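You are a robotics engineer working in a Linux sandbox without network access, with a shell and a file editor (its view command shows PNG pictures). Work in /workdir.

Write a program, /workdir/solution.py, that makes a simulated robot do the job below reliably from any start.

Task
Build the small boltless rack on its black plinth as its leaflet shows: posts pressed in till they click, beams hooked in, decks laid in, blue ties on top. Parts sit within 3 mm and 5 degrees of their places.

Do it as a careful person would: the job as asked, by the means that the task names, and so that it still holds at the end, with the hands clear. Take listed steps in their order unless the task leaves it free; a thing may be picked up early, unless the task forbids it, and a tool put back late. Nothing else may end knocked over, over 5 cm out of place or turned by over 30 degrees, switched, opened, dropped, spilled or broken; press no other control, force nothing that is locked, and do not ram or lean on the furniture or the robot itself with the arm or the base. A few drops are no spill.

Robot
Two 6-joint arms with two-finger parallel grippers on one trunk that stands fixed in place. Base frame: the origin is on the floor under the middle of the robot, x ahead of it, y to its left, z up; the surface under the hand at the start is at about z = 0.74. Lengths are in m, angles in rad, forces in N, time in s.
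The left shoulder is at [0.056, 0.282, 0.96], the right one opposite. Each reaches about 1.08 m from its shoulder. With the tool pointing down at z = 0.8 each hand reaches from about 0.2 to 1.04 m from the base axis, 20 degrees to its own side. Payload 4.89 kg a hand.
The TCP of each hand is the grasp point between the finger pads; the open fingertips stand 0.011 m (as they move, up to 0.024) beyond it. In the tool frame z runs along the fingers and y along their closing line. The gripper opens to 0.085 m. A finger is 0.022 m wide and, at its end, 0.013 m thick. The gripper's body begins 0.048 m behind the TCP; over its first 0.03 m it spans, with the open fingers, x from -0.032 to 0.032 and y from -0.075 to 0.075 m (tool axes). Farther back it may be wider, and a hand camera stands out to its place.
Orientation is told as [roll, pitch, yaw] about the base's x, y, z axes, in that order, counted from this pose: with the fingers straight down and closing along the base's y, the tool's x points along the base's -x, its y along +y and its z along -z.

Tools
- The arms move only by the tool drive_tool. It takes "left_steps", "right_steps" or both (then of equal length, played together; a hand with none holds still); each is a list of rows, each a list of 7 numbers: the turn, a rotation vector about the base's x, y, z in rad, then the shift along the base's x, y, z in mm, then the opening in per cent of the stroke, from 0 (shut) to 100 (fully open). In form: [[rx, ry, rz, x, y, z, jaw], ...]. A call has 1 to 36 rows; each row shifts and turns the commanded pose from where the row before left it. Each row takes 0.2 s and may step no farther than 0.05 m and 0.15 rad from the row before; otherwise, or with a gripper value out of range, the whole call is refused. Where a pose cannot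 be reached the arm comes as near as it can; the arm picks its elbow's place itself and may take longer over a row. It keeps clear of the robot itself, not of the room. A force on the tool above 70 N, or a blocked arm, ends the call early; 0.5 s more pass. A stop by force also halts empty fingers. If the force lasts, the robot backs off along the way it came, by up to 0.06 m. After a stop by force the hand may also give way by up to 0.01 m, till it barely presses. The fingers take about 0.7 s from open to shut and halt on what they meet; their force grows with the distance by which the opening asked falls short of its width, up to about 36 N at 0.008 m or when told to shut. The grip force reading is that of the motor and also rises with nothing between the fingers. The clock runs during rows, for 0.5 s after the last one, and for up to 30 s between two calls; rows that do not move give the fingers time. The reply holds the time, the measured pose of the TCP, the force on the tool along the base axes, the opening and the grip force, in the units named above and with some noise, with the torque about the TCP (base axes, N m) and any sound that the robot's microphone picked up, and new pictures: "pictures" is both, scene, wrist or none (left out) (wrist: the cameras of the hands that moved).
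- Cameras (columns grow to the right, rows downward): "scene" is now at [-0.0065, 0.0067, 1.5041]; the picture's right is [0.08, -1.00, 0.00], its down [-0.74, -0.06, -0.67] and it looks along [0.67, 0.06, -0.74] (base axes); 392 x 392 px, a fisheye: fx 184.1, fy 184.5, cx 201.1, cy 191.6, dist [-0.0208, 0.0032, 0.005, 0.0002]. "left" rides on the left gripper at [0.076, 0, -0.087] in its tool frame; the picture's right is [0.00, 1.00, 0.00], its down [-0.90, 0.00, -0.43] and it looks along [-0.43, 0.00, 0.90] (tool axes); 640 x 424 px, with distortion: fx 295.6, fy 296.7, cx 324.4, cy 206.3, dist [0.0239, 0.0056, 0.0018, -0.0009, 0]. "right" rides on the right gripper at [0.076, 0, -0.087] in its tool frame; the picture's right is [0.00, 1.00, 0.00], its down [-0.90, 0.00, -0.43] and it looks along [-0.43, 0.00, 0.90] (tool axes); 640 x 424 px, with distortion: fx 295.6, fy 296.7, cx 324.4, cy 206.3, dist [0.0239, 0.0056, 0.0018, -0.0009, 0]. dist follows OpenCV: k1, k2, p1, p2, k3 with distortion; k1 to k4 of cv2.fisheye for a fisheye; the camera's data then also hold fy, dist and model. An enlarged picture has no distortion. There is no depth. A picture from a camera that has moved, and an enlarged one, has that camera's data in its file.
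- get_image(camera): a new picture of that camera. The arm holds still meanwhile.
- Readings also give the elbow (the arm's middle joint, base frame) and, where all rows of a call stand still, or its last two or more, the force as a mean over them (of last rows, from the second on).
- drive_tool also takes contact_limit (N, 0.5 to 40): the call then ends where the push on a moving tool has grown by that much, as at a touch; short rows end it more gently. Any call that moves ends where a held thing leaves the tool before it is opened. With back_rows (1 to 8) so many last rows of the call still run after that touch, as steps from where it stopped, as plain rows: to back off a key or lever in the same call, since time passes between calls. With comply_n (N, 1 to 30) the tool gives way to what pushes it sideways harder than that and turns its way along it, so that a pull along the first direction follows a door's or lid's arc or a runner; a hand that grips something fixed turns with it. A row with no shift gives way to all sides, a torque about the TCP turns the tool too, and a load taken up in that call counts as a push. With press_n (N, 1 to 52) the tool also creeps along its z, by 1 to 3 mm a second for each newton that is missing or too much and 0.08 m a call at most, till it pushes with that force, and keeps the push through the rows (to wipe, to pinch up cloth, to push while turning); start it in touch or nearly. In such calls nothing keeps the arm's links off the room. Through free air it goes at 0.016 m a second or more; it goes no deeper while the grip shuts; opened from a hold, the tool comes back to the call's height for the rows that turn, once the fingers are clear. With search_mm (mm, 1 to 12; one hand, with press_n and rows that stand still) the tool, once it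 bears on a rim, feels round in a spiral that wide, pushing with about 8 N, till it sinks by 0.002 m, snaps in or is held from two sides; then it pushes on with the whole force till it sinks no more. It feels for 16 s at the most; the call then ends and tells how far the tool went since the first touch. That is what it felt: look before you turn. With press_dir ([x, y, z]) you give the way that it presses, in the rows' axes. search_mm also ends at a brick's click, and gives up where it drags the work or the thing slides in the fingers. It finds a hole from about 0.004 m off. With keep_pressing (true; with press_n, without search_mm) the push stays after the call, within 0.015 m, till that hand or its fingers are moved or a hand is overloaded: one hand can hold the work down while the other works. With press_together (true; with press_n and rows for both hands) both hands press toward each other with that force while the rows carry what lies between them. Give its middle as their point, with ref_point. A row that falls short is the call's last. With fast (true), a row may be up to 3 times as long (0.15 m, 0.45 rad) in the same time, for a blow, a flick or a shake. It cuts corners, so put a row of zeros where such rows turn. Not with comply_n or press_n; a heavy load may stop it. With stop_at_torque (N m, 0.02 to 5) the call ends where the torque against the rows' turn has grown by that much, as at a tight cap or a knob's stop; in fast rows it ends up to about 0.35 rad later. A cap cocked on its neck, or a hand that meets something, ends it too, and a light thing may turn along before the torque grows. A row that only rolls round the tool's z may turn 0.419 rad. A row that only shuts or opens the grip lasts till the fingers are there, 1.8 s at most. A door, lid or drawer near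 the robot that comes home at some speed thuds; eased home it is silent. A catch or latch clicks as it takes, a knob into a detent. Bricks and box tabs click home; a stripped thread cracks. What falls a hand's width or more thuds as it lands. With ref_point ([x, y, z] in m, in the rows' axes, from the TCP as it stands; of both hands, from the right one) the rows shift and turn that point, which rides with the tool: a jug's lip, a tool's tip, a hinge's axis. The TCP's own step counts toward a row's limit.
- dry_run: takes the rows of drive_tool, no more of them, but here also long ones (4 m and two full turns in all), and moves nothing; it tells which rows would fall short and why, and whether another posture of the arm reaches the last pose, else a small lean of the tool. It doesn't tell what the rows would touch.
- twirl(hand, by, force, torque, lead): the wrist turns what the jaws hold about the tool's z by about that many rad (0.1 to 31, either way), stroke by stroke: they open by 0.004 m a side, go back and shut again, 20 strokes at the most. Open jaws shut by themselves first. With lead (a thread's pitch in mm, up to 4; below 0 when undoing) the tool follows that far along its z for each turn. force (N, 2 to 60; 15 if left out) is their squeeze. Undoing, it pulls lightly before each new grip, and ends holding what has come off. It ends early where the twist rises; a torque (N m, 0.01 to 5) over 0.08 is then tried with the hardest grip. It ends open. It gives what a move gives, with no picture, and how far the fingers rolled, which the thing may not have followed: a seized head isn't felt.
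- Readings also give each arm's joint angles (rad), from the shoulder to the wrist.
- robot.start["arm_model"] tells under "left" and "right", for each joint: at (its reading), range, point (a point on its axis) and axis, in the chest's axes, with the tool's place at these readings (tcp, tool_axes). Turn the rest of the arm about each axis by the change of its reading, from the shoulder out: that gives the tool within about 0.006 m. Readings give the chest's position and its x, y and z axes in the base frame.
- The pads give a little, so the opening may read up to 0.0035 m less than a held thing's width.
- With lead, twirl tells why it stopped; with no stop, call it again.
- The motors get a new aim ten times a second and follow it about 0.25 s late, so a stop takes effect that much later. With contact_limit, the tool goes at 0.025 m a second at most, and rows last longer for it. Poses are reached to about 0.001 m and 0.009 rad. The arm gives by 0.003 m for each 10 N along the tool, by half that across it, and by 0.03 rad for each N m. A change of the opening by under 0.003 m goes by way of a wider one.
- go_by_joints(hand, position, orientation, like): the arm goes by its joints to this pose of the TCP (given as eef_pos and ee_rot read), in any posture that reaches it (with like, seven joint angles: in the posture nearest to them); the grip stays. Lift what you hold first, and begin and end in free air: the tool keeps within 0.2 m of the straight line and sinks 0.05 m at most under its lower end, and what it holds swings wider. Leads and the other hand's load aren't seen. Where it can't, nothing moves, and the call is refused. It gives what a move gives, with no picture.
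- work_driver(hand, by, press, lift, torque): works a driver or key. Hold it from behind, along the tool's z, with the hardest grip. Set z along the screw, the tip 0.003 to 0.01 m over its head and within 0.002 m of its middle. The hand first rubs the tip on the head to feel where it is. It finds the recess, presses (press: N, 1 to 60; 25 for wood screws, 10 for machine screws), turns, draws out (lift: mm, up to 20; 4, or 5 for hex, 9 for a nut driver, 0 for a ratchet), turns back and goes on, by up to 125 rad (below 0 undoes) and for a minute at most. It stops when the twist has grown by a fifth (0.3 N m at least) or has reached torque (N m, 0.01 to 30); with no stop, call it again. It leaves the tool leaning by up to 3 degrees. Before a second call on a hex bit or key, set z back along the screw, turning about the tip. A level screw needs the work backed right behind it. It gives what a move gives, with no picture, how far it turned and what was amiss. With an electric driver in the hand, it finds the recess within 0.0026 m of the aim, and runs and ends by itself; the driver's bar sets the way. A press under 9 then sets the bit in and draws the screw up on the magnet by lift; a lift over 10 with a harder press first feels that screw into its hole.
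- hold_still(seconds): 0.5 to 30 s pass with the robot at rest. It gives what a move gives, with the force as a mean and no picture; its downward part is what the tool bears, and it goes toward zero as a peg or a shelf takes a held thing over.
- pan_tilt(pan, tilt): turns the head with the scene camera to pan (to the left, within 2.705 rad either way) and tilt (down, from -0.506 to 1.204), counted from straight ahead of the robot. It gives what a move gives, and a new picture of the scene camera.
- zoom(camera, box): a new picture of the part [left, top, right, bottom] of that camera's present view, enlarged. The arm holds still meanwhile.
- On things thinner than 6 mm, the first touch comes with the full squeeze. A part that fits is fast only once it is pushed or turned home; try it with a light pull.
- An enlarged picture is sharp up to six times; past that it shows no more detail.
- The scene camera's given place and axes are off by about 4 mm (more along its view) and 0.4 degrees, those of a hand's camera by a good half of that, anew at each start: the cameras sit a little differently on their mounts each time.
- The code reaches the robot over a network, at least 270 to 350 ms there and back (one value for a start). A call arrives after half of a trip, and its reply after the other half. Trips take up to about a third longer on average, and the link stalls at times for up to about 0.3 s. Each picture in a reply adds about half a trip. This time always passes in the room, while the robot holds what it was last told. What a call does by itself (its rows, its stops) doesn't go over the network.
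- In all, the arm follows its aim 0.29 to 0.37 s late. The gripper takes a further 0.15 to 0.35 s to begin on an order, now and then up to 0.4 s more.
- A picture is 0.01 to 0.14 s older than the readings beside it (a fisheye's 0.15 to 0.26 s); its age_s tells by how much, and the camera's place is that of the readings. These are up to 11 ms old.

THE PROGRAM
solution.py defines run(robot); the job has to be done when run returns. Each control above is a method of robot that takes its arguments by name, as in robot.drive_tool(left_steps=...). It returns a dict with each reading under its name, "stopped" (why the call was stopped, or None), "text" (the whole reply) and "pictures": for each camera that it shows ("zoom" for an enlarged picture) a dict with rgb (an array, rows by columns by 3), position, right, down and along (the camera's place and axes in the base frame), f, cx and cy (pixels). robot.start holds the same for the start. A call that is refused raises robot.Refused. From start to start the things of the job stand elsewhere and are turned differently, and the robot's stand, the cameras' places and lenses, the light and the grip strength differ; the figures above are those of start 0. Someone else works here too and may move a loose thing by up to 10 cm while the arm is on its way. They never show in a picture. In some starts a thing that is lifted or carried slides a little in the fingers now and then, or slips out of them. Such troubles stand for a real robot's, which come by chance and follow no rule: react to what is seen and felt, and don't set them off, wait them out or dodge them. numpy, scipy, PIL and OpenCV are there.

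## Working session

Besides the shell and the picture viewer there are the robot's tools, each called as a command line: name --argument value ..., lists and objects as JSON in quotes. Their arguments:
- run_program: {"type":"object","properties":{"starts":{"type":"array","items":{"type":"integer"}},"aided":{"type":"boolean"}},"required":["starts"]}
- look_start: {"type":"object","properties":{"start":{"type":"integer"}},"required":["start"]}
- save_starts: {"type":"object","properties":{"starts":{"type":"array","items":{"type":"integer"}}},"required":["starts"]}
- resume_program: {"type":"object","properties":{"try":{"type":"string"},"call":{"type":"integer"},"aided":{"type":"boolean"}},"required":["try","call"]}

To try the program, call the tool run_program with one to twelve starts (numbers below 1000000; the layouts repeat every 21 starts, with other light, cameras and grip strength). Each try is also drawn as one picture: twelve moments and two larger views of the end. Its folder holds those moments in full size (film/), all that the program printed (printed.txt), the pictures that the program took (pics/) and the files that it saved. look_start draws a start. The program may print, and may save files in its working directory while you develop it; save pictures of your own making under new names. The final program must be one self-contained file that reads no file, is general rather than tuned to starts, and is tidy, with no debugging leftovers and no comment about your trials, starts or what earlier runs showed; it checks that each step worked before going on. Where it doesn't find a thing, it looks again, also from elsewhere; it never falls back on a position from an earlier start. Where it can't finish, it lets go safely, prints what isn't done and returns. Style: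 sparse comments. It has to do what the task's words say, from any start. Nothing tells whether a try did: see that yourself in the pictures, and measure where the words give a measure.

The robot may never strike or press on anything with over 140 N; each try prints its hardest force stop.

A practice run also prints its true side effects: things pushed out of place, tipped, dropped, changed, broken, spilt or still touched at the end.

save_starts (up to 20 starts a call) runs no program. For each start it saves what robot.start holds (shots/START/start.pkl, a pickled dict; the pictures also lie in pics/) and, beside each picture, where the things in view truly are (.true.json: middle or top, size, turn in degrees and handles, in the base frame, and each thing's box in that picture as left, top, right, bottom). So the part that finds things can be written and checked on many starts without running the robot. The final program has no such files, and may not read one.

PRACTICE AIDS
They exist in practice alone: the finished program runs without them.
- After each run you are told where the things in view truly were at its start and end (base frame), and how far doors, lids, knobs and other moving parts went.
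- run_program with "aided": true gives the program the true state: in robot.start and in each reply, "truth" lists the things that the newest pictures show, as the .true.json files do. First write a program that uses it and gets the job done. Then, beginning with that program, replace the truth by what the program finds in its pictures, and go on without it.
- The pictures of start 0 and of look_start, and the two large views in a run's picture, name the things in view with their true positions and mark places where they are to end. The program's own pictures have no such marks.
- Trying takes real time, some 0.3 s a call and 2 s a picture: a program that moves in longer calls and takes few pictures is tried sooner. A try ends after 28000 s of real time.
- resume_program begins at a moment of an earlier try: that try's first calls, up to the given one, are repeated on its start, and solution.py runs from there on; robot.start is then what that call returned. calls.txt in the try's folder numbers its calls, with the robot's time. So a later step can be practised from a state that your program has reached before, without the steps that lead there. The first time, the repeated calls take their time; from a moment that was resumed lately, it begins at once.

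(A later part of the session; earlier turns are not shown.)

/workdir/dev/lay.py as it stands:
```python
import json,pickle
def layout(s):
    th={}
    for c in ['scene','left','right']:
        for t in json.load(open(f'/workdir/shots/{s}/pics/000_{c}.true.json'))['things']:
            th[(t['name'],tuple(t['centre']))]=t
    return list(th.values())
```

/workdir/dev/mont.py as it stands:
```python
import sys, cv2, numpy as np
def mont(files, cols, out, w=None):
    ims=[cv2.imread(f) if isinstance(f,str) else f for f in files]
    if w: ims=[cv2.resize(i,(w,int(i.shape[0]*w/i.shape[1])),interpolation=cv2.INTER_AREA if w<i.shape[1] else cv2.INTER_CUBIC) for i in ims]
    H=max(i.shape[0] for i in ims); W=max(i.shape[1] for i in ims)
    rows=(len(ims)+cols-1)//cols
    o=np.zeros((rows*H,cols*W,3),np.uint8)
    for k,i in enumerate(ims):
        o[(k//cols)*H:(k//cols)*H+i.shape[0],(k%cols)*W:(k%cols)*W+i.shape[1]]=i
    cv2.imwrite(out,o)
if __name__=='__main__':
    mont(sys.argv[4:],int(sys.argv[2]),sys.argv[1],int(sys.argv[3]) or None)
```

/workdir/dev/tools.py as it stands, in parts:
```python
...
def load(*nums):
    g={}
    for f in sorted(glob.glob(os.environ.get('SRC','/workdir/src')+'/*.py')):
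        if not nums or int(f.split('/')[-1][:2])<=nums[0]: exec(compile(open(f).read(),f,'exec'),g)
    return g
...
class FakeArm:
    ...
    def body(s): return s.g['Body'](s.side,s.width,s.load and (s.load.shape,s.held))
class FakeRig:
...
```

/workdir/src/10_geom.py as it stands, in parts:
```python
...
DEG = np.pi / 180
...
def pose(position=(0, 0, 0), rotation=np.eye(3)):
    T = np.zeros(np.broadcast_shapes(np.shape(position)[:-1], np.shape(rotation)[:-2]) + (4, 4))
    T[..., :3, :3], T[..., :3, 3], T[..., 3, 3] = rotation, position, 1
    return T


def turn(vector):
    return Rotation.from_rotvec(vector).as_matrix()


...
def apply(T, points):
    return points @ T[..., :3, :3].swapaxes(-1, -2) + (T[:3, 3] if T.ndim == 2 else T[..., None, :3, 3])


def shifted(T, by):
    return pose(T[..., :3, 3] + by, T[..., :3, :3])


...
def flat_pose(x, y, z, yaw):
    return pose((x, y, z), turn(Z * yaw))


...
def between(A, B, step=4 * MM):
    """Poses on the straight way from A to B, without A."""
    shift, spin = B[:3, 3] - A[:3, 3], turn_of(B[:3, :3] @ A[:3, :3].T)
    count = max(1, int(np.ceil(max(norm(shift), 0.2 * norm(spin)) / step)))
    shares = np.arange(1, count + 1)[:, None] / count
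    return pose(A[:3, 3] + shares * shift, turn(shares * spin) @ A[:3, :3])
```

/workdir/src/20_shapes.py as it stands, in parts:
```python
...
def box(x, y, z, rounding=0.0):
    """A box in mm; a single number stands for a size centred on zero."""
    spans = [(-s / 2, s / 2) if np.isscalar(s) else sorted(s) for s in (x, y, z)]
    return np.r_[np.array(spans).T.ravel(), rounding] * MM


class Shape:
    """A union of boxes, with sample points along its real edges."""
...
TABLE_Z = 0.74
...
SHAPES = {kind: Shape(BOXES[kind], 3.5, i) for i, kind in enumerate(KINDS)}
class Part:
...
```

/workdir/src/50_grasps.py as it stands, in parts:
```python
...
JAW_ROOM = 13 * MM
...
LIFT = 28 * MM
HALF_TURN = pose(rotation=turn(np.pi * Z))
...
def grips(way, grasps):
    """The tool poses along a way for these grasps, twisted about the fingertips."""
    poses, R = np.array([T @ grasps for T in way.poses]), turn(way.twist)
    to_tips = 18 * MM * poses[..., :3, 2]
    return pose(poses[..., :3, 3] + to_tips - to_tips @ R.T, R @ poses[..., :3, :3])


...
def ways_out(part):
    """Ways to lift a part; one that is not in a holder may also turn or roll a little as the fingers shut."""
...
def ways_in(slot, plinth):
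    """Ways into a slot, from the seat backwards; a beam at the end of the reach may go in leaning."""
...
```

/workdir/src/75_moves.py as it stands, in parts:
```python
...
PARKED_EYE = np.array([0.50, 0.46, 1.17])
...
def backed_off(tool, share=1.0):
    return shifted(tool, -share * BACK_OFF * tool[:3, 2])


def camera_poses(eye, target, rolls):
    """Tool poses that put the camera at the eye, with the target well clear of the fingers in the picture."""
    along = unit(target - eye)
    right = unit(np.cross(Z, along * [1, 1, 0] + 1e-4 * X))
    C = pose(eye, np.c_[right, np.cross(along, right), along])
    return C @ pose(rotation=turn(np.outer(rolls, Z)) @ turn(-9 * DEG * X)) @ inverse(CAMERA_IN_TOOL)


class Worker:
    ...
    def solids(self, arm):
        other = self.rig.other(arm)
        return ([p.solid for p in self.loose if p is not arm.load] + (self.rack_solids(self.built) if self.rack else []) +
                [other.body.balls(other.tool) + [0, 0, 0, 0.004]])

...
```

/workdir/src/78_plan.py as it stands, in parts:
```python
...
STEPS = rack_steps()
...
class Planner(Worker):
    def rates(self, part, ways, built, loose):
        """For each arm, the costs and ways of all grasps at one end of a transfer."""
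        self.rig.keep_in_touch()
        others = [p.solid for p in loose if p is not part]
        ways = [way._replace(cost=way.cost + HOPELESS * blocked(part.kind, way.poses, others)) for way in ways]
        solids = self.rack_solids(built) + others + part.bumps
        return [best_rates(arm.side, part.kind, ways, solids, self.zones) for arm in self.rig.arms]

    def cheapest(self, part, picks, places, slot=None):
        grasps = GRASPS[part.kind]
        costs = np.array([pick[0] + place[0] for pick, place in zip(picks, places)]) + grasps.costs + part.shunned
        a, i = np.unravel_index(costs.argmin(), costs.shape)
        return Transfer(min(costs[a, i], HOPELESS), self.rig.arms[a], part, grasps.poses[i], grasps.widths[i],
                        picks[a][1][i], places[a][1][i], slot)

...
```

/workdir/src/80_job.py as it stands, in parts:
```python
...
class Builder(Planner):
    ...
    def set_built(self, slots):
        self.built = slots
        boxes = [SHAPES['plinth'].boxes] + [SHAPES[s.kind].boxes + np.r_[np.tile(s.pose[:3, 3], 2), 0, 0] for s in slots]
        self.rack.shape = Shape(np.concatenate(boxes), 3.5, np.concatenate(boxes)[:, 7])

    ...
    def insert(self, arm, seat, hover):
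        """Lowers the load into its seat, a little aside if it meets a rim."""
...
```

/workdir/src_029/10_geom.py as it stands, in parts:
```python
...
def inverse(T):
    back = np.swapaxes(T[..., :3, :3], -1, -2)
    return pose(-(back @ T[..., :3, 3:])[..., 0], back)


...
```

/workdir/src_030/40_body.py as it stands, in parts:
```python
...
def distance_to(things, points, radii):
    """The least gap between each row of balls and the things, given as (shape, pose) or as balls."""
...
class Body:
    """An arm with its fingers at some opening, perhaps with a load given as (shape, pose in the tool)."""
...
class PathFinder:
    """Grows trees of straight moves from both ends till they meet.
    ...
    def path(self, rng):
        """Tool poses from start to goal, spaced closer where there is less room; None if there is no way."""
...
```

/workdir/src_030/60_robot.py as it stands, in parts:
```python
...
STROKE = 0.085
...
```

View /workdir/dev/m.png

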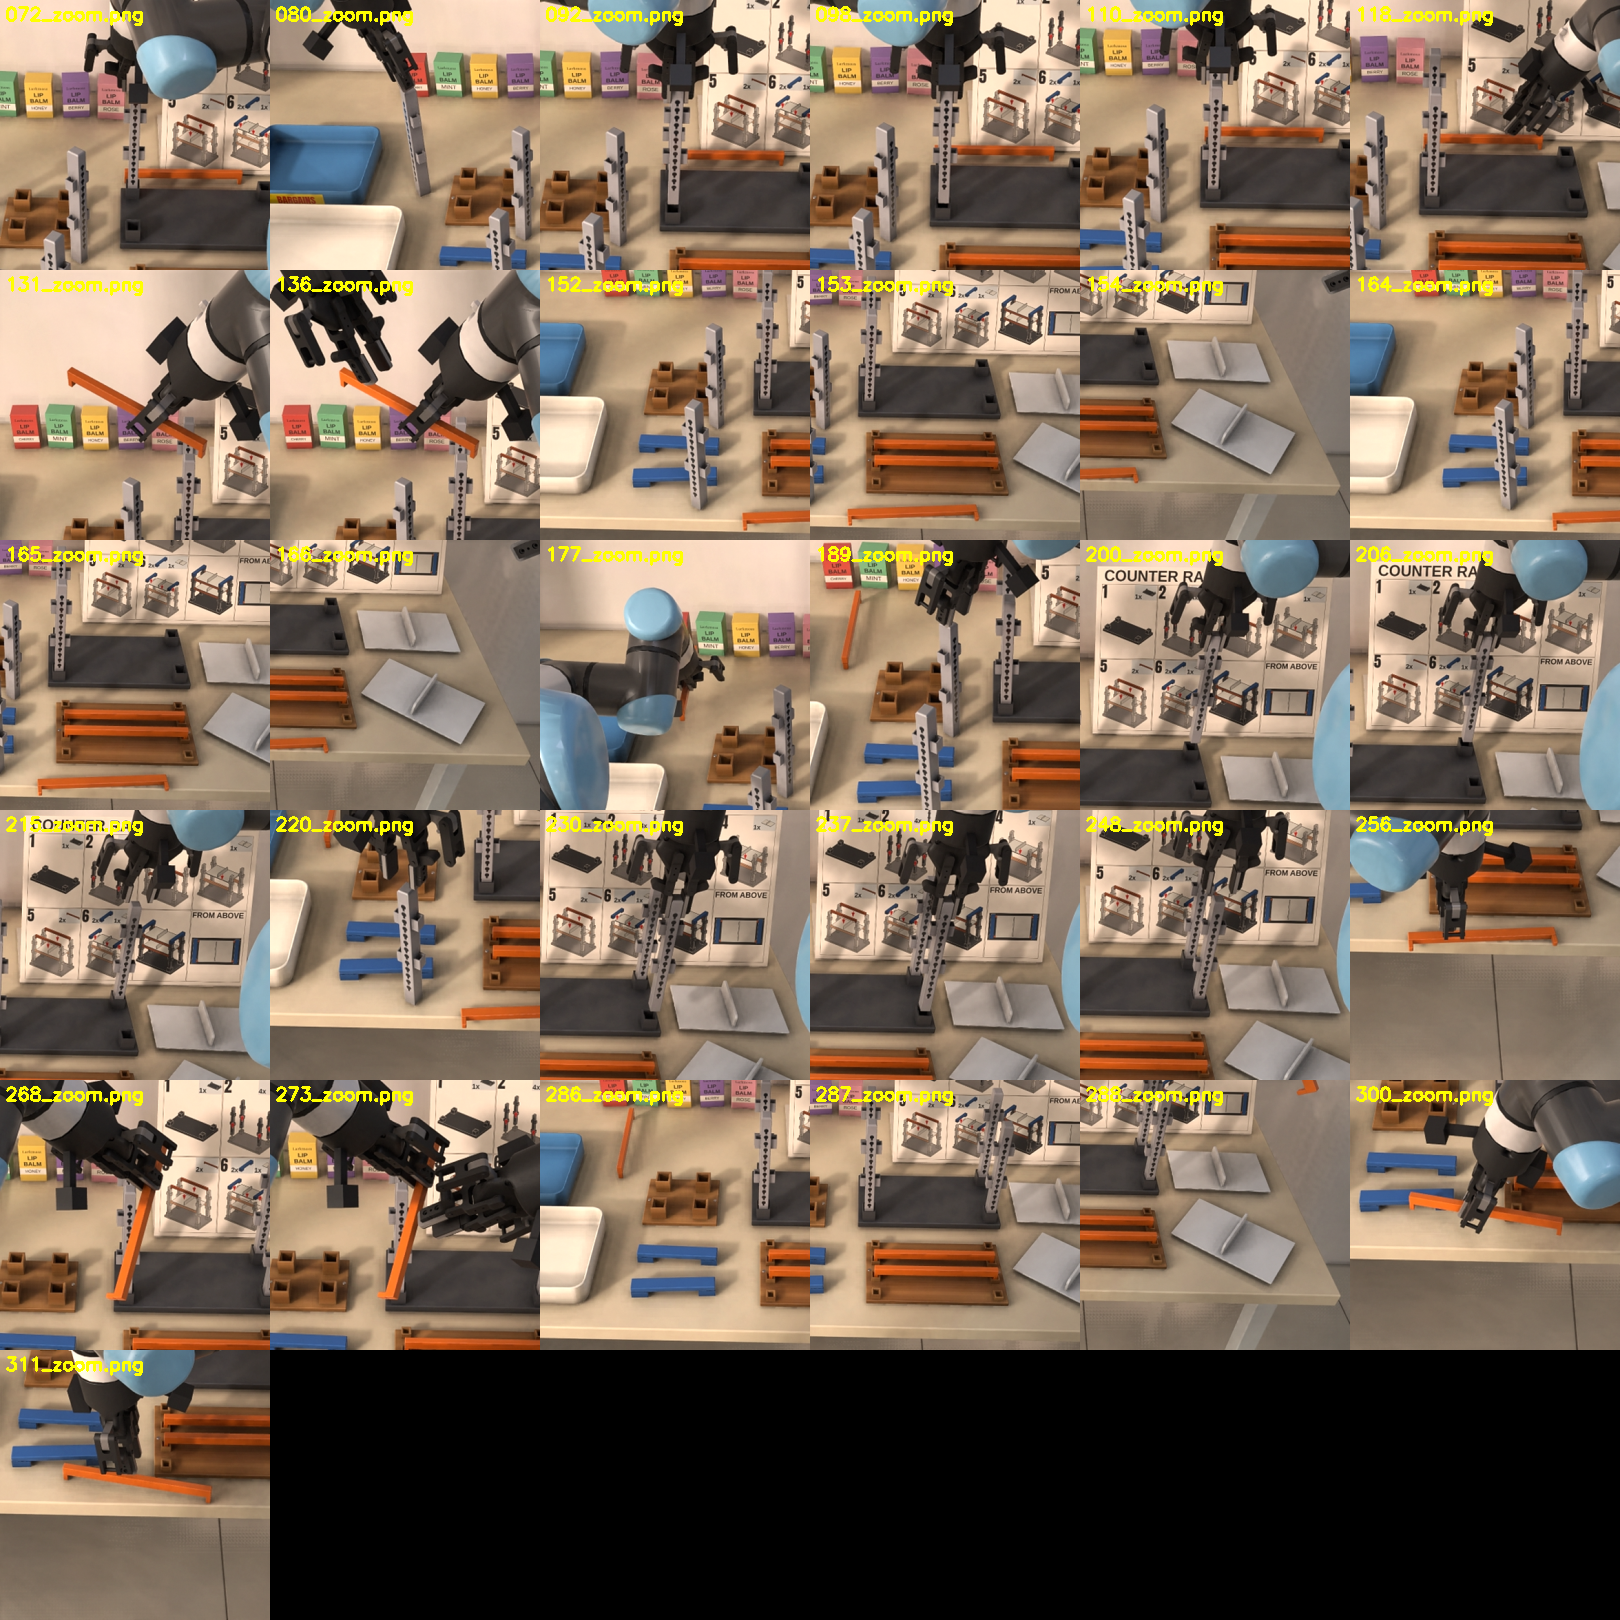

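View /workdir/dev/m2.png

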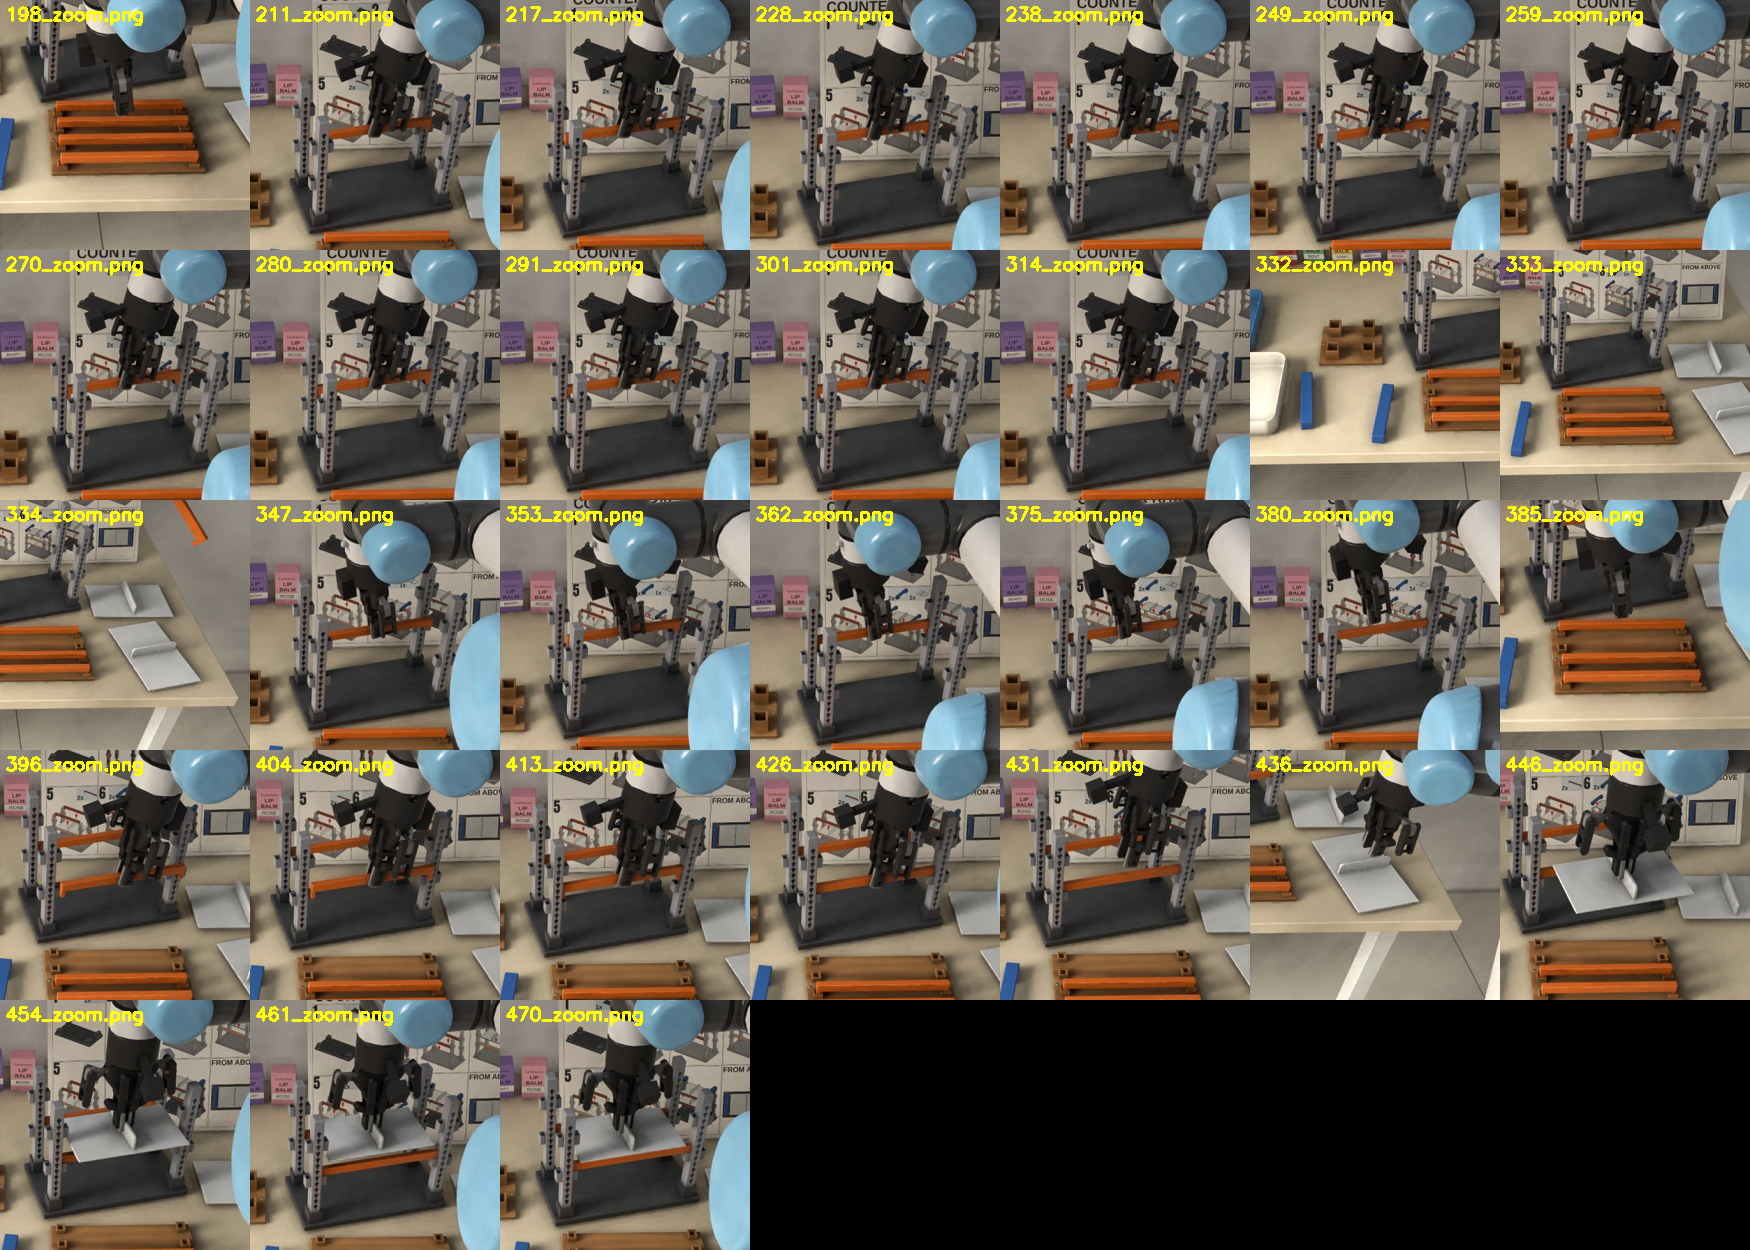

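```bash
cd /workdir && cat dev/mk.sh dev/final.py dev/log.py dev/showlog.py dev/tools.py dev/res.py; sed -n 1,200p src/60_robot.py
```

```text
#!/bin/bash
# usage: mk.sh [dev files]  -> solution.py
cd /workdir; cat src/*.py "$@" > solution.py; python3 -m pyflakes solution.py 2>/dev/null; python3 -c "compile(open('solution.py').read(),'s','exec')"; wc -l solution.py
import glob,re,subprocess
s=''.join(open(f).read() for f in sorted(glob.glob('/workdir/src/*.py')))
s=s.replace("    def note(self, *args, **kwargs):\n        pass\n\n","")
s=''.join(l for l in s.splitlines(True) if 'self.note(' not in l and '#DEV' not in l)
open('/workdir/solution.py','w').write(s)
compile(s,'s','exec'); print(len(s.splitlines()),'lines; longest',max(map(len,s.splitlines())))
print(subprocess.run('python3 -m pyflakes /workdir/solution.py',shell=True,capture_output=True,text=True))


import pickle, time, sys, traceback
np.set_printoptions(precision=2, suppress=True, linewidth=200)
def pp(T): return '[%s|%s]' % (' '.join('%.1f' % v for v in T[:3, 3] * 1000), ' '.join('%.1f' % v for v in np.degrees(turn_of(T[:3, :3]))))
LOG = []; TEXT = open('log.txt', 'w')
def say(*a):
    print(*a, file=TEXT, flush=True)
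def pack(v, rig):
    who = 'scene' if v.camera is rig.head else [a.name for a in rig.arms if a.camera is v.camera][0]
    return dict(who=who, jpg=cv2.imencode('.jpg', v.rgb.astype(np.uint8), [cv2.IMWRITE_JPEG_QUALITY, 98, cv2.IMWRITE_JPEG_SAMPLING_FACTOR, cv2.IMWRITE_JPEG_SAMPLING_FACTOR_444])[1], given=v.given, focal=v.focal, centre=v.centre, lens=v.lens, fisheye=v.fisheye, balls=v.balls,
                screens=[(s.boxes, T) for s, T in v.screens], err=v.camera.error.copy(), expected=v.camera.expected.copy(), tone=v.camera.table_tone)
def note(self, tag, *args, views=None, arm=None, transfer=None):
    rig = self.rig
    out = [pp(a) if np.shape(a) == (4, 4) else '%.2f' % a if isinstance(a, float) else str(a) for a in args]
    if transfer:
        t = transfer; G = t.grasp
        out += [t.slot.name if t.slot else ('HANDOVER ' if t.taker else 'DETOUR ' if t.width else 'DRAG ') + t.part.kind, t.arm.name, 'cost %.1f' % t.cost, 'from', pp(t.part.pose), 'grasp', pp(G), 'twist %.0f' % (t.way_out.cost / 0.3 if t.way_out else 0),
                'lean %.0f' % np.degrees(np.arccos(min(1, t.way_in.poses[0][2, 2]))), 'tool', pp(t.way_in.poses[0] @ G @ pose(rotation=TOOL_DOWN))]
        if t.taker: out += ['taker', pp(t.taker.grasp), pp(t.way_in.poses[0] @ t.taker.grasp @ pose(rotation=TOOL_DOWN))]
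    if arm:
        out += ['F', arm.force, 'T', arm.reading('torque'), 'w %.1f' % (arm.width * 1000), 'load', pp(inverse(self.rack.pose) @ arm.load.pose) if arm.load else '', (rig.reply["stopped"] or "")[:17]]
    if views:
        LOG.append(dict(tag=tag, n=len(LOG), views=[pack(v, rig) for v in views], rack=(self.rack.pose, [s.name for s in self.built]), loose=[(p.kind, p.pose) for p in self.loose],
                        arms=[(a.tool, a.width, a.load and self.loose.index(a.load)) for a in rig.arms]))
        pickle.dump(LOG[-1], open('v%03d.pkl' % (len(LOG) - 1), 'wb')); LOG[-1] = None
        out.append('v%d' % (len(LOG) - 1))
    say('%s%d %.0f' % ('' if transfer else '  ', CALLS[0], rig.reply['time_s']), tag, *out)
Builder.note = note
CALLS = [0]; LIMIT = [4000]
_call = Rig.call
def call(self, tool, **a):
    CALLS[0] += 1
    r = _call(self, tool, **a)
    heard = [l for l in r['text'].split('\n') if l and not l.startswith(('time_s', 'left_', 'right_', 'chest', 'head pan', 'left joints', 'right joints', 'stopped in', 'hardest', 'stops so')) and tool == 'drive_tool']
    if r.get('time_s', 0) > LIMIT[0]: raise SystemExit('too long')
    st = r.get("stopped") or ""
    if heard or st and "as much as was asked" not in st: say("    call", CALLS[0], tool, st, *[h[:150] for h in heard])
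    return r
Rig.call = call
_init = Trouble.__init__
def tinit(self, *a):
    _init(self, *a); say('TROUBLE', CALLS[0], *a)
Trouble.__init__ = tinit
import sys,cv2,numpy as np,pickle
sys.path.insert(0,'/workdir/dev')
from mont import mont
L=pickle.load(open(sys.argv[1]+'/log.pkl','rb'))
ims=[]
for e in L:
    t,h,p=e[:3]
    if len(sys.argv)>2 and t not in sys.argv[2:]: continue
    i=(255*(p['rgb'][::-1,::-1,::-1]/255.)**0.7).astype(np.uint8).copy(); cv2.putText(i,t,(5,20),0,0.7,(0,255,255),2); ims.append(i)
mont(ims[:12],3,'/workdir/dev/m.png')
import os; os.environ['OMP_NUM_THREADS']=os.environ['OPENBLAS_NUM_THREADS']='1'
import sys,pickle,glob,time
sys.path.insert(0,'/workdir/dev')
from mont import mont
from lay import layout
def load(*nums):
    g={}
    for f in sorted(glob.glob(os.environ.get('SRC','/workdir/src')+'/*.py')):
        if not nums or int(f.split('/')[-1][:2])<=nums[0]: exec(compile(open(f).read(),f,'exec'),g)
    return g
import numpy as np,cv2
np.set_printoptions(precision=3,suppress=True,linewidth=180)
def overlay(g,view,parts,k=2,crop=None,gam=0.7):
    im=(255*(view.rgb[:,:,::-1]/255.)**gam).astype(np.uint8)
    im=cv2.resize(im,None,fx=k,fy=k,interpolation=cv2.INTER_CUBIC)
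    for p in parts:
        e=g['Edges'](view,p,parts); uv,o=e.uv,e.outline
        for (u,v),oo in zip((uv+0.5)*k-0.5,o): cv2.circle(im,(int(u*16),int(v*16)),12,(0,255,0) if oo else (255,0,255),-1,cv2.LINE_AA,4)
    if crop: im=im[crop[1]*k:crop[3]*k,crop[0]*k:crop[2]*k]
    return im
def true_parts(g,things):
    out=[]
    for t in things:
        k=t['name'].split()[-1]
        if k in g['SHAPES']:
            T=g['flat_pose'](*t['centre'][:2],t['foot_top_z'][0],np.radians(t['yaw']))
            p=g['Part'](k,T); p.truth=t; out.append(p)
    return out
def ppose(T):
    from scipy.spatial.transform import Rotation
    return '%s %s'%(np.round(T[:3,3]*1000,2),np.round(Rotation.from_matrix(T[:3,:3]).as_euler('xyz',degrees=True),2))
def unpack(g,items):
    cams={'scene':g['Camera'](0.005,0.007),'left':g['Camera'](0.0025,0.004),'right':g['Camera'](0.0025,0.004)}; out=[]
    for d in items:
        v=object.__new__(g['View']); v.camera=cams[d['who']]; v.who=d['who']
        v.screens=[(g['hand_outline'](w),T) for w,T in d['hands']]; v.balls=d['balls']
        v.given,v.focal,v.centre,v.lens,v.fisheye=d['given'],d['focal'],d['centre'],d['lens'],d['fisheye']
        v.rgb=d['rgb'].astype(np.float32); v.size=np.array(v.rgb.shape[1::-1]); v.slopes={}; v.colours=None
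        v.camera.saved=d['err']; out.append(v)
    return out,cams
def survey_data(g,s):
    S,tr=pickle.load(open(glob.glob(f'/workdir/runs/01[134]_start{s}/survey.pkl')[0],'rb'))
    V,cams=unpack(g,S); parts=[]
    for t in tr:
        k=t['name'].split()[-1]
        if k in g['SHAPES']:
            R=g['turn'](g['Z']*np.radians(t['yaw']))@g['turn'](g['X']*np.radians(t['tilt'])*(t['tilt']>20))
            p=g['Part'](k,g['pose'](np.array(t['centre'])-R@g['SHAPES'][k].middle,R)); p.truth=t
            if k=='plinth' and p.pose[0,1]<0: p.pose=p.pose@g['HALF_TURN']
            parts.append(p)
    return V,cams,parts,tr
def unpack2(g,items):
    cams={}; out=[]
    for d in items:
        if d['who'] not in cams:
            c=g['Camera'](0.005,0.007) if d['who']=='scene' else g['Camera'](0.0025,0.004)
            c.error=d['expected'].copy(); c.settle(); c.error=d['err'].copy(); hasattr(c,'correct') and c.correct(0); c.table_tone=d['tone']; cams[d['who']]=c
        v=object.__new__(g['View']); v.camera=cams[d['who']]; v.who=d['who']
        v.screens=[(g['Shape'](b,1e3),T) for b,T in d['screens']]; v.balls=d['balls']
        v.given,v.focal,v.centre,v.lens,v.fisheye=d['given'],d['focal'],d['centre'],d['lens'],d['fisheye']
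        v.rgb=(d['rgb'] if 'rgb' in d else cv2.imdecode(d['jpg'],1)).astype(np.uint8 if hasattr(g['View'],'blurred') else np.float32); v.size=np.array(v.rgb.shape[1::-1]); v.slopes={}; v.colours=None
        out.append(v)
    return out,cams
class FakeArm:
    def __init__(s,g,side,tool,width,load):
        s.g,s.side,s.tool,s.width,s.load=g,side,tool,width,load; s.aim=tool; s.name='left' if side>0 else 'right'
        s.held=g['inverse'](tool)@load.pose if load else None
    @property
    def body(s): return s.g['Body'](s.side,s.width,s.load and (s.load.shape,s.held))
class FakeRig:
    def keep_in_touch(s): pass
    def other(s,arm): return s.arms[arm is s.arms[0]]
def state(g,run,n):
    f=glob.glob(f'/workdir/runs/{run}/v{n:03d}.pkl')[0]; d=pickle.load(open(f,'rb'))
    b=object.__new__(g['Builder']); b.rng=np.random.default_rng(0); b.unseen=False
    b.rack=g['Part']('plinth',d['rack'][0]); b.set_built([s for s in g['SLOTS'] if s.name in d['rack'][1]])
    b.loose=[g['Part'](k,T) for k,T in d['loose']]
    b.rig=FakeRig(); b.rig.arms=[FakeArm(g,s,T,w,None if l is None else b.loose[l]) for s,(T,w,l) in zip((1,-1),d['arms'])]
    V,cams=unpack2(g,d['views']); b.extra=d.get('extra')
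    return b,V


RESUME_BUILT = __BUILT__
_first = Builder.first_look
def first_look(self):
    views = _first(self)
    self.set_built([s for s in SLOTS if s.name in RESUME_BUILT] if isinstance(RESUME_BUILT, list) else SLOTS[:RESUME_BUILT])
    self.rig.heard = 'snap' * sum(s.kind == 'post' for s in self.built)
    return views
Builder.first_look = first_look
_run = run
class Proxy:
    def __init__(s, r, start): s.r, s.start = r, start
    def __getattr__(s, k): return getattr(s.r, k)
def run(robot):
    r = robot.drive_tool(left_steps=[[0, 0, 0, 0, 0, 10, 100]] * 12, right_steps=[[0, 0, 0, 0, 0, 10, 100]] * 12)
    r = robot.drive_tool(left_steps=[[0, 0, 0, 0, 0, 0, 100]], right_steps=[[0, 0, 0, 0, 0, 0, 100]], pictures='both')
    _run(Proxy(robot, r))


# ---------------------------------------------------------------- the robot

STROKE = 0.085


class Trouble(Exception):
    """A step did not go as planned."""


class Arm:
    def __init__(self, rig, name):
        self.rig, self.name, self.side = rig, name, 1 if name == 'left' else -1
        self.camera = Camera(0.0025, 0.004)
        self.wide = View(rig.reply['pictures'][name], self.camera)
        self.bias = np.zeros((2, 3))
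        self.learn_bias(rig.reply['pictures'][name], 1)
        self.aim, self.opening = self.tool, STROKE
        self.load = self.held = None
        self.trail = []

    def reading(self, what):
        return np.array(self.rig.reply[f'{self.name}_{what}'])

    @property
    def tool(self):
        R = Rotation.from_euler('xyz', self.reading('ee_rot')).as_matrix() @ TOOL_DOWN
        return pose(self.reading('eef_pos') + self.bias[0], turn(self.bias[1]) @ R)

    @property
    def width(self):
        return float(np.clip(self.reading('grip_width'), 0, STROKE))

    @property
    def force(self):
        known = f'{self.name}_mean force' in self.rig.reply
        return self.reading('mean force' if known else 'contact_force')

    @property
    def body(self):
        return Body(self.side, self.width, self.load and (self.load.shape, self.held))

    def learn_bias(self, picture, share):
        """Ties the readings to the frame in which the pictures are given."""
        seen, read = given_pose(picture) @ inverse(CAMERA_IN_TOOL), self.tool
        self.bias += share * np.array([seen[:3, 3] - read[:3, 3], turn_of(seen[:3, :3] @ read[:3, :3].T)])

    def send(self, steps, still=0, **options):
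        """Plays rows of (turn, shift); gives the reason if they were cut short."""
        rows = [[*map(float, s[:3]), *map(float, s[3:] / MM), 100 * self.opening / STROKE]
                for s in [*steps, *np.zeros((still, 6))]]
        stop = short = None
        for i in range(0, len(rows), 36):
            self.rig.call('drive_tool', **{f'{self.name}_steps': rows[i:i + 36]}, **options)
            if self.load:
                self.load.pose = self.tool @ self.held
            stop, short = self.rig.reply['stopped'], short or 'out of reach' in self.rig.reply['text']
            if stop:
                break
        if stop or short:
            self.aim = self.tool
        return stop

    def follow(self, poses, **options):
        steps = [np.r_[turn_of(B[:3, :3] @ A[:3, :3].T), B[:3, 3] - A[:3, 3]] for A, B in zip([self.aim, *poses], poses)]
        self.aim = poses[-1]
        return self.send(steps, **options)

    def slide(self, goal, step=8 * MM, **options):
        return self.follow(between(self.aim, goal, step), **options)

    def trim(self, point, tolerance=0.9 * MM):
        """Takes out what the arm is off its aim, judged at a point given in the tool frame."""
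        for _ in range(3):
            tool = self.tool
            spin = turn_of(self.aim[:3, :3] @ tool[:3, :3].T)
            shift = apply(self.aim, point) - apply(tool, point)
            if norm(shift) > 0.012 or norm(spin) > 0.06:
                self.aim = tool
                raise Trouble(f'the {self.name} arm fell short of its aim')
            if norm(shift) < tolerance and norm(spin) < 6 * tolerance:
                return
            self.send([0.7 * np.r_[spin, self.aim[:3, 3] - tool[:3, 3]]], still=1)

    def set_jaws(self, opening):
        self.opening = float(np.clip(opening, 0, STROKE))
        self.send([], still=2)

    def look(self):
        self.send([], still=1, pictures='wrist')
        picture = self.rig.reply['pictures'][self.name]
        self.learn_bias(picture, 0.6)
        return self.rig.view(picture, self)


class Rig:
    """The robot with its newest readings."""

    def __init__(self, robot):
        self.robot, self.reply, self.heard, self.last_call = robot, robot.start, '', time.monotonic()
        self.arms = [Arm(self, name) for name in HANDS]
        self.head = Camera(0.005, 0.007)
        self.cameras = [self.head] + [arm.camera for arm in self.arms]
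        self.scene = self.view(robot.start['pictures']['scene'])

    def call(self, tool, **arguments):
        try:
            reply = getattr(self.robot, tool)(**arguments)
        except self.robot.Refused as refusal:
            raise Trouble(f'{tool} was refused: {refusal}') from None
        if 'left_eef_pos' in reply:
            self.reply = reply
        self.last_call = time.monotonic()
        self.heard += ''.join(line for line in reply['text'].split('\n') if 'heard' in line)
        return reply

    def keep_in_touch(self):
        """Keeps the link to the robot from lying idle during long thinking."""
        if time.monotonic() - self.last_call > 60:
            self.call('hold_still', seconds=0.5)

    @property
    def clicks(self):
        """How many posts have clicked in and not popped out again."""
        return self.heard.count('snap') - self.heard.count('pop')

    def other(self, arm):
        return self.arms[arm is self.arms[0]]

    def view(self, picture, owner=None):
        """Wraps a picture together with the parts of the robot that may block it."""
        screens = [(hand_outline(arm.width), arm.tool) for arm in self.arms]
        balls = [Body(arm.side, arm.width).balls(arm.tool) for arm in self.arms if arm is not owner]
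        balls = np.concatenate([b[b[:, 3] > 0.015] for b in balls])
        return View(picture, owner.camera if owner else self.head, screens, balls)

    def turn_head(self, target):
        sight = target - self.scene.pose[:3, 3]
        reply = self.call('pan_tilt', pan=float(heading(sight)), tilt=float(np.arccos(np.hypot(*unit(sight)[:2]))))
        self.scene = self.view(reply['pictures']['scene'])
        return self.scene

    def zoom(self, points, owner=None):
        """An enlarged picture round the points, from the head or from a hand; None if they are out of its sight."""
        wide = copy.copy(self.scene if owner is None else owner.wide)
        if owner:
            wide.given = owner.tool @ CAMERA_IN_TOOL
        uv, inside = wide.project(points)
        if inside.mean() < 0.5:
            return None
        low, high = uv[inside].min(0), uv[inside].max(0)
        half = wide.size / 2 * np.clip(np.max((high - low) / wide.size), 1 / 6, 0.8)
        centre = np.clip((low + high) / 2, half, wide.size - half)
        frame = [int(v) for v in np.r_[centre - half, centre + half]]
        return self.view(self.call('zoom', camera=owner.name if owner else 'scene', box=frame)['pictures']['zoom'], owner)
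```

```bash
cd /workdir && nproc && cp -r src src_034 && cat > dev/leaf.py <<'E'
from tools import *
import json
from multiprocessing import Pool
g=load(); globals().update({k:v for k,v in g.items() if not k.startswith('__') and k not in('load',)})
def world(s):
    T={}
    for f in glob.glob(f'/workdir/shots/{s}/pics/*.true.json'):
        j=json.load(open(f)); L=j if isinstance(j,list) else j.get('things',j)
        for t in L: T[t['name'],tuple(t['centre'])]=t
    parts=[];leaf=None
    for t in T.values():
        k=t['name'].split()[-1]
        if k in SHAPES:
            R=turn(Z*np.radians(t['yaw']))@turn(X*np.radians(t['tilt'])*(t['tilt']>20))
            p=Part(k,pose(np.array(t['centre'])-R@SHAPES[k].middle,R))
            if k=='plinth':
                if p.pose[0,1]<0: p.pose=p.pose@HALF_TURN
                p.pose[2,3]=TABLE_Z; rack=p
            else: parts.append(p)
        if k=='leaflet':
            F=flat_pose(*t['centre'][:2],TABLE_Z,np.radians(t['yaw']))@pose((0,-0.0965,0),turn(-27*DEG*X))
            leaf=(Shape([box(420,(0,4),(0,297))],1e3),F)
    return rack,parts,leaf
def one(a):
    s,seed=a
    rack,parts,leaf=world(s)
    b=object.__new__(Builder); b.rng=np.random.default_rng(seed); b.unseen=False; b.rack=rack; b.set_built([]); b.loose=parts
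    b.rig=FakeRig(); tgt=rack.pose[:3,3]+0.1*Z
    b.rig.arms=[FakeArm(g,sd,camera_poses(PARKED_EYE*[1,sd,1],tgt,[0])[0],STROKE,None) for sd in(1,-1)]
    out=[]
    zones=getattr(b,'path_zones',b.zones)
    for part in [p for p in parts if p.kind=='post']:
        picks=b.rates(part,ways_out(part),[],parts)
        for slot in STEPS[0]:
            t=b.cheapest(part,picks,b.rates(part,ways_in(slot,rack.pose),[],parts),slot)
            if t.cost>12: continue
            arm=t.arm; grip=grips(t.way_out,t.grasp)[0]
            loaded=Body(arm.side,t.width,(part.shape,inverse(t.grasp))); free=Body(arm.side,t.width+JAW_ROOM)
            sol=[x for x in b.solids(arm) if x[1] is not part.pose]
            res=[];t0=time.time()
            for body,A,B,so in((free,arm.aim,backed_off(grip),b.solids(arm)),(loaded,shifted(grip,LIFT*Z),t.way_in.poses[-1]@t.grasp,sol)):
                P=PathFinder(body,A,B,so,zones).path(b.rng)
                if P is None: res.append(np.nan); continue
                P=np.concatenate([between(u,v) for u,v in zip([A,*P],P)])
                res.append(distance_to([leaf],apply(P,body.hand[:,:3]),body.hand[:,3]).min()*1000 if leaf else 60)
            out.append((s,seed,tuple(np.round(apply(inverse(rack.pose),part.pose[:3,3][None])[0,:2]*1000)),slot.name,*res,time.time()-t0))
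    return out
if __name__=='__main__':
    S=[int(x) for x in sys.argv[2:]]
    R=sum(Pool(os.cpu_count()).map(one,[(s,k) for s in S for k in range(int(sys.argv[1]))],1),[])
    for s in S:
        r=[x for x in R if x[0]==s]; A=np.array([x[4:] for x in r])
        print(s,len(r),'min gap approach %.1f carry %.1f; under 5 mm: %d; no path: %d; time mean %.2f max %.1f'%(*np.nanmin(A[:,:2],0),(A[:,:2]<5).any(1).sum(),np.isnan(A).any(1).sum(),A[:,2].mean(),A[:,2].max()))
        for x in [x for x in r if min(x[4:6])<5][:4]: print('    ',x[1],[float(v) for v in x[2]],x[3],np.round(x[4:6],1))
E
cd dev && time python3 leaf.py 4 3 5 6 12
```

```text
2
3 64 min gap approach 60.0 carry 52.3; under 5 mm: 0; no path: 0; time mean 0.30 max 0.6
5 64 min gap approach 50.1 carry -0.0; under 5 mm: 4; no path: 0; time mean 0.36 max 0.9
     0 [-152.0, 125.0] far right post [50.1  3.3]
     1 [-152.0, 125.0] far right post [50.1  4.7]
     2 [-152.0, 125.0] far right post [50.1 -0. ]
     2 [-152.0, 125.0] near right post [50.1  0.5]
6 64 min gap approach 60.0 carry -1.0; under 5 mm: 3; no path: 0; time mean 0.30 max 0.7
     0 [-170.0, 112.0] near right post [60.   4.7]
     1 [-170.0, 112.0] near right post [60.   1.3]
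     2 [-170.0, 112.0] far right post [60. -1.]
12 64 min gap approach 48.8 carry 0.2; under 5 mm: 1; no path: 0; time mean 0.30 max 0.8
     2 [-198.0, 162.0] far right post [48.8  0.2]
real	1m39.617s
user	2m52.936s
sys	0m6.029s
```

```bash
cd /workdir && python3 - <<'E'
import cv2, sys, glob, json
sys.path.insert(0,'dev')
from mont import mont
p='runs/034_start212/pics/'
ns=['216_right','217_zoom','218_zoom','227_right','228_zoom','229_zoom','237_right','238_zoom','239_zoom','361_right','362_zoom','363_zoom']
fs=sorted(glob.glob(p+'*.png')); print(' '.join(f.split('/')[-1][:-4] for f in fs if 205<int(f.split('/')[-1][:3])<385))
ims=[]
for n in ns:
    i=cv2.imread(p+n+'.png')
    if i is None: continue
    s=620/i.shape[1]; i=cv2.resize(i,None,fx=s,fy=s,interpolation=cv2.INTER_AREA)[:440]
    i=cv2.convertScaleAbs(i,alpha=1.3); cv2.putText(i,n,(5,20),0,0.6,(0,255,255),2); ims.append(i)
mont(ims,3,'dev/m.png')
E
```

```text
210_right 211_zoom 212_zoom 216_right 217_zoom 218_zoom 227_right 228_zoom 229_zoom 237_right 238_zoom 239_zoom 248_right 249_zoom 250_zoom 258_right 259_zoom 260_zoom 269_right 270_zoom 271_zoom 279_right 280_zoom 281_zoom 290_right 291_zoom 292_zoom 300_right 301_zoom 302_zoom 313_right 314_zoom 315_zoom 332_zoom 333_zoom 334_zoom 336_left 338_left 341_left 343_left 346_right 347_zoom 348_zoom 352_right 353_zoom 354_zoom 361_right 362_zoom 363_zoom 374_right 375_zoom 376_zoom 379_right 380_zoom 381_zoom 384_right
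```

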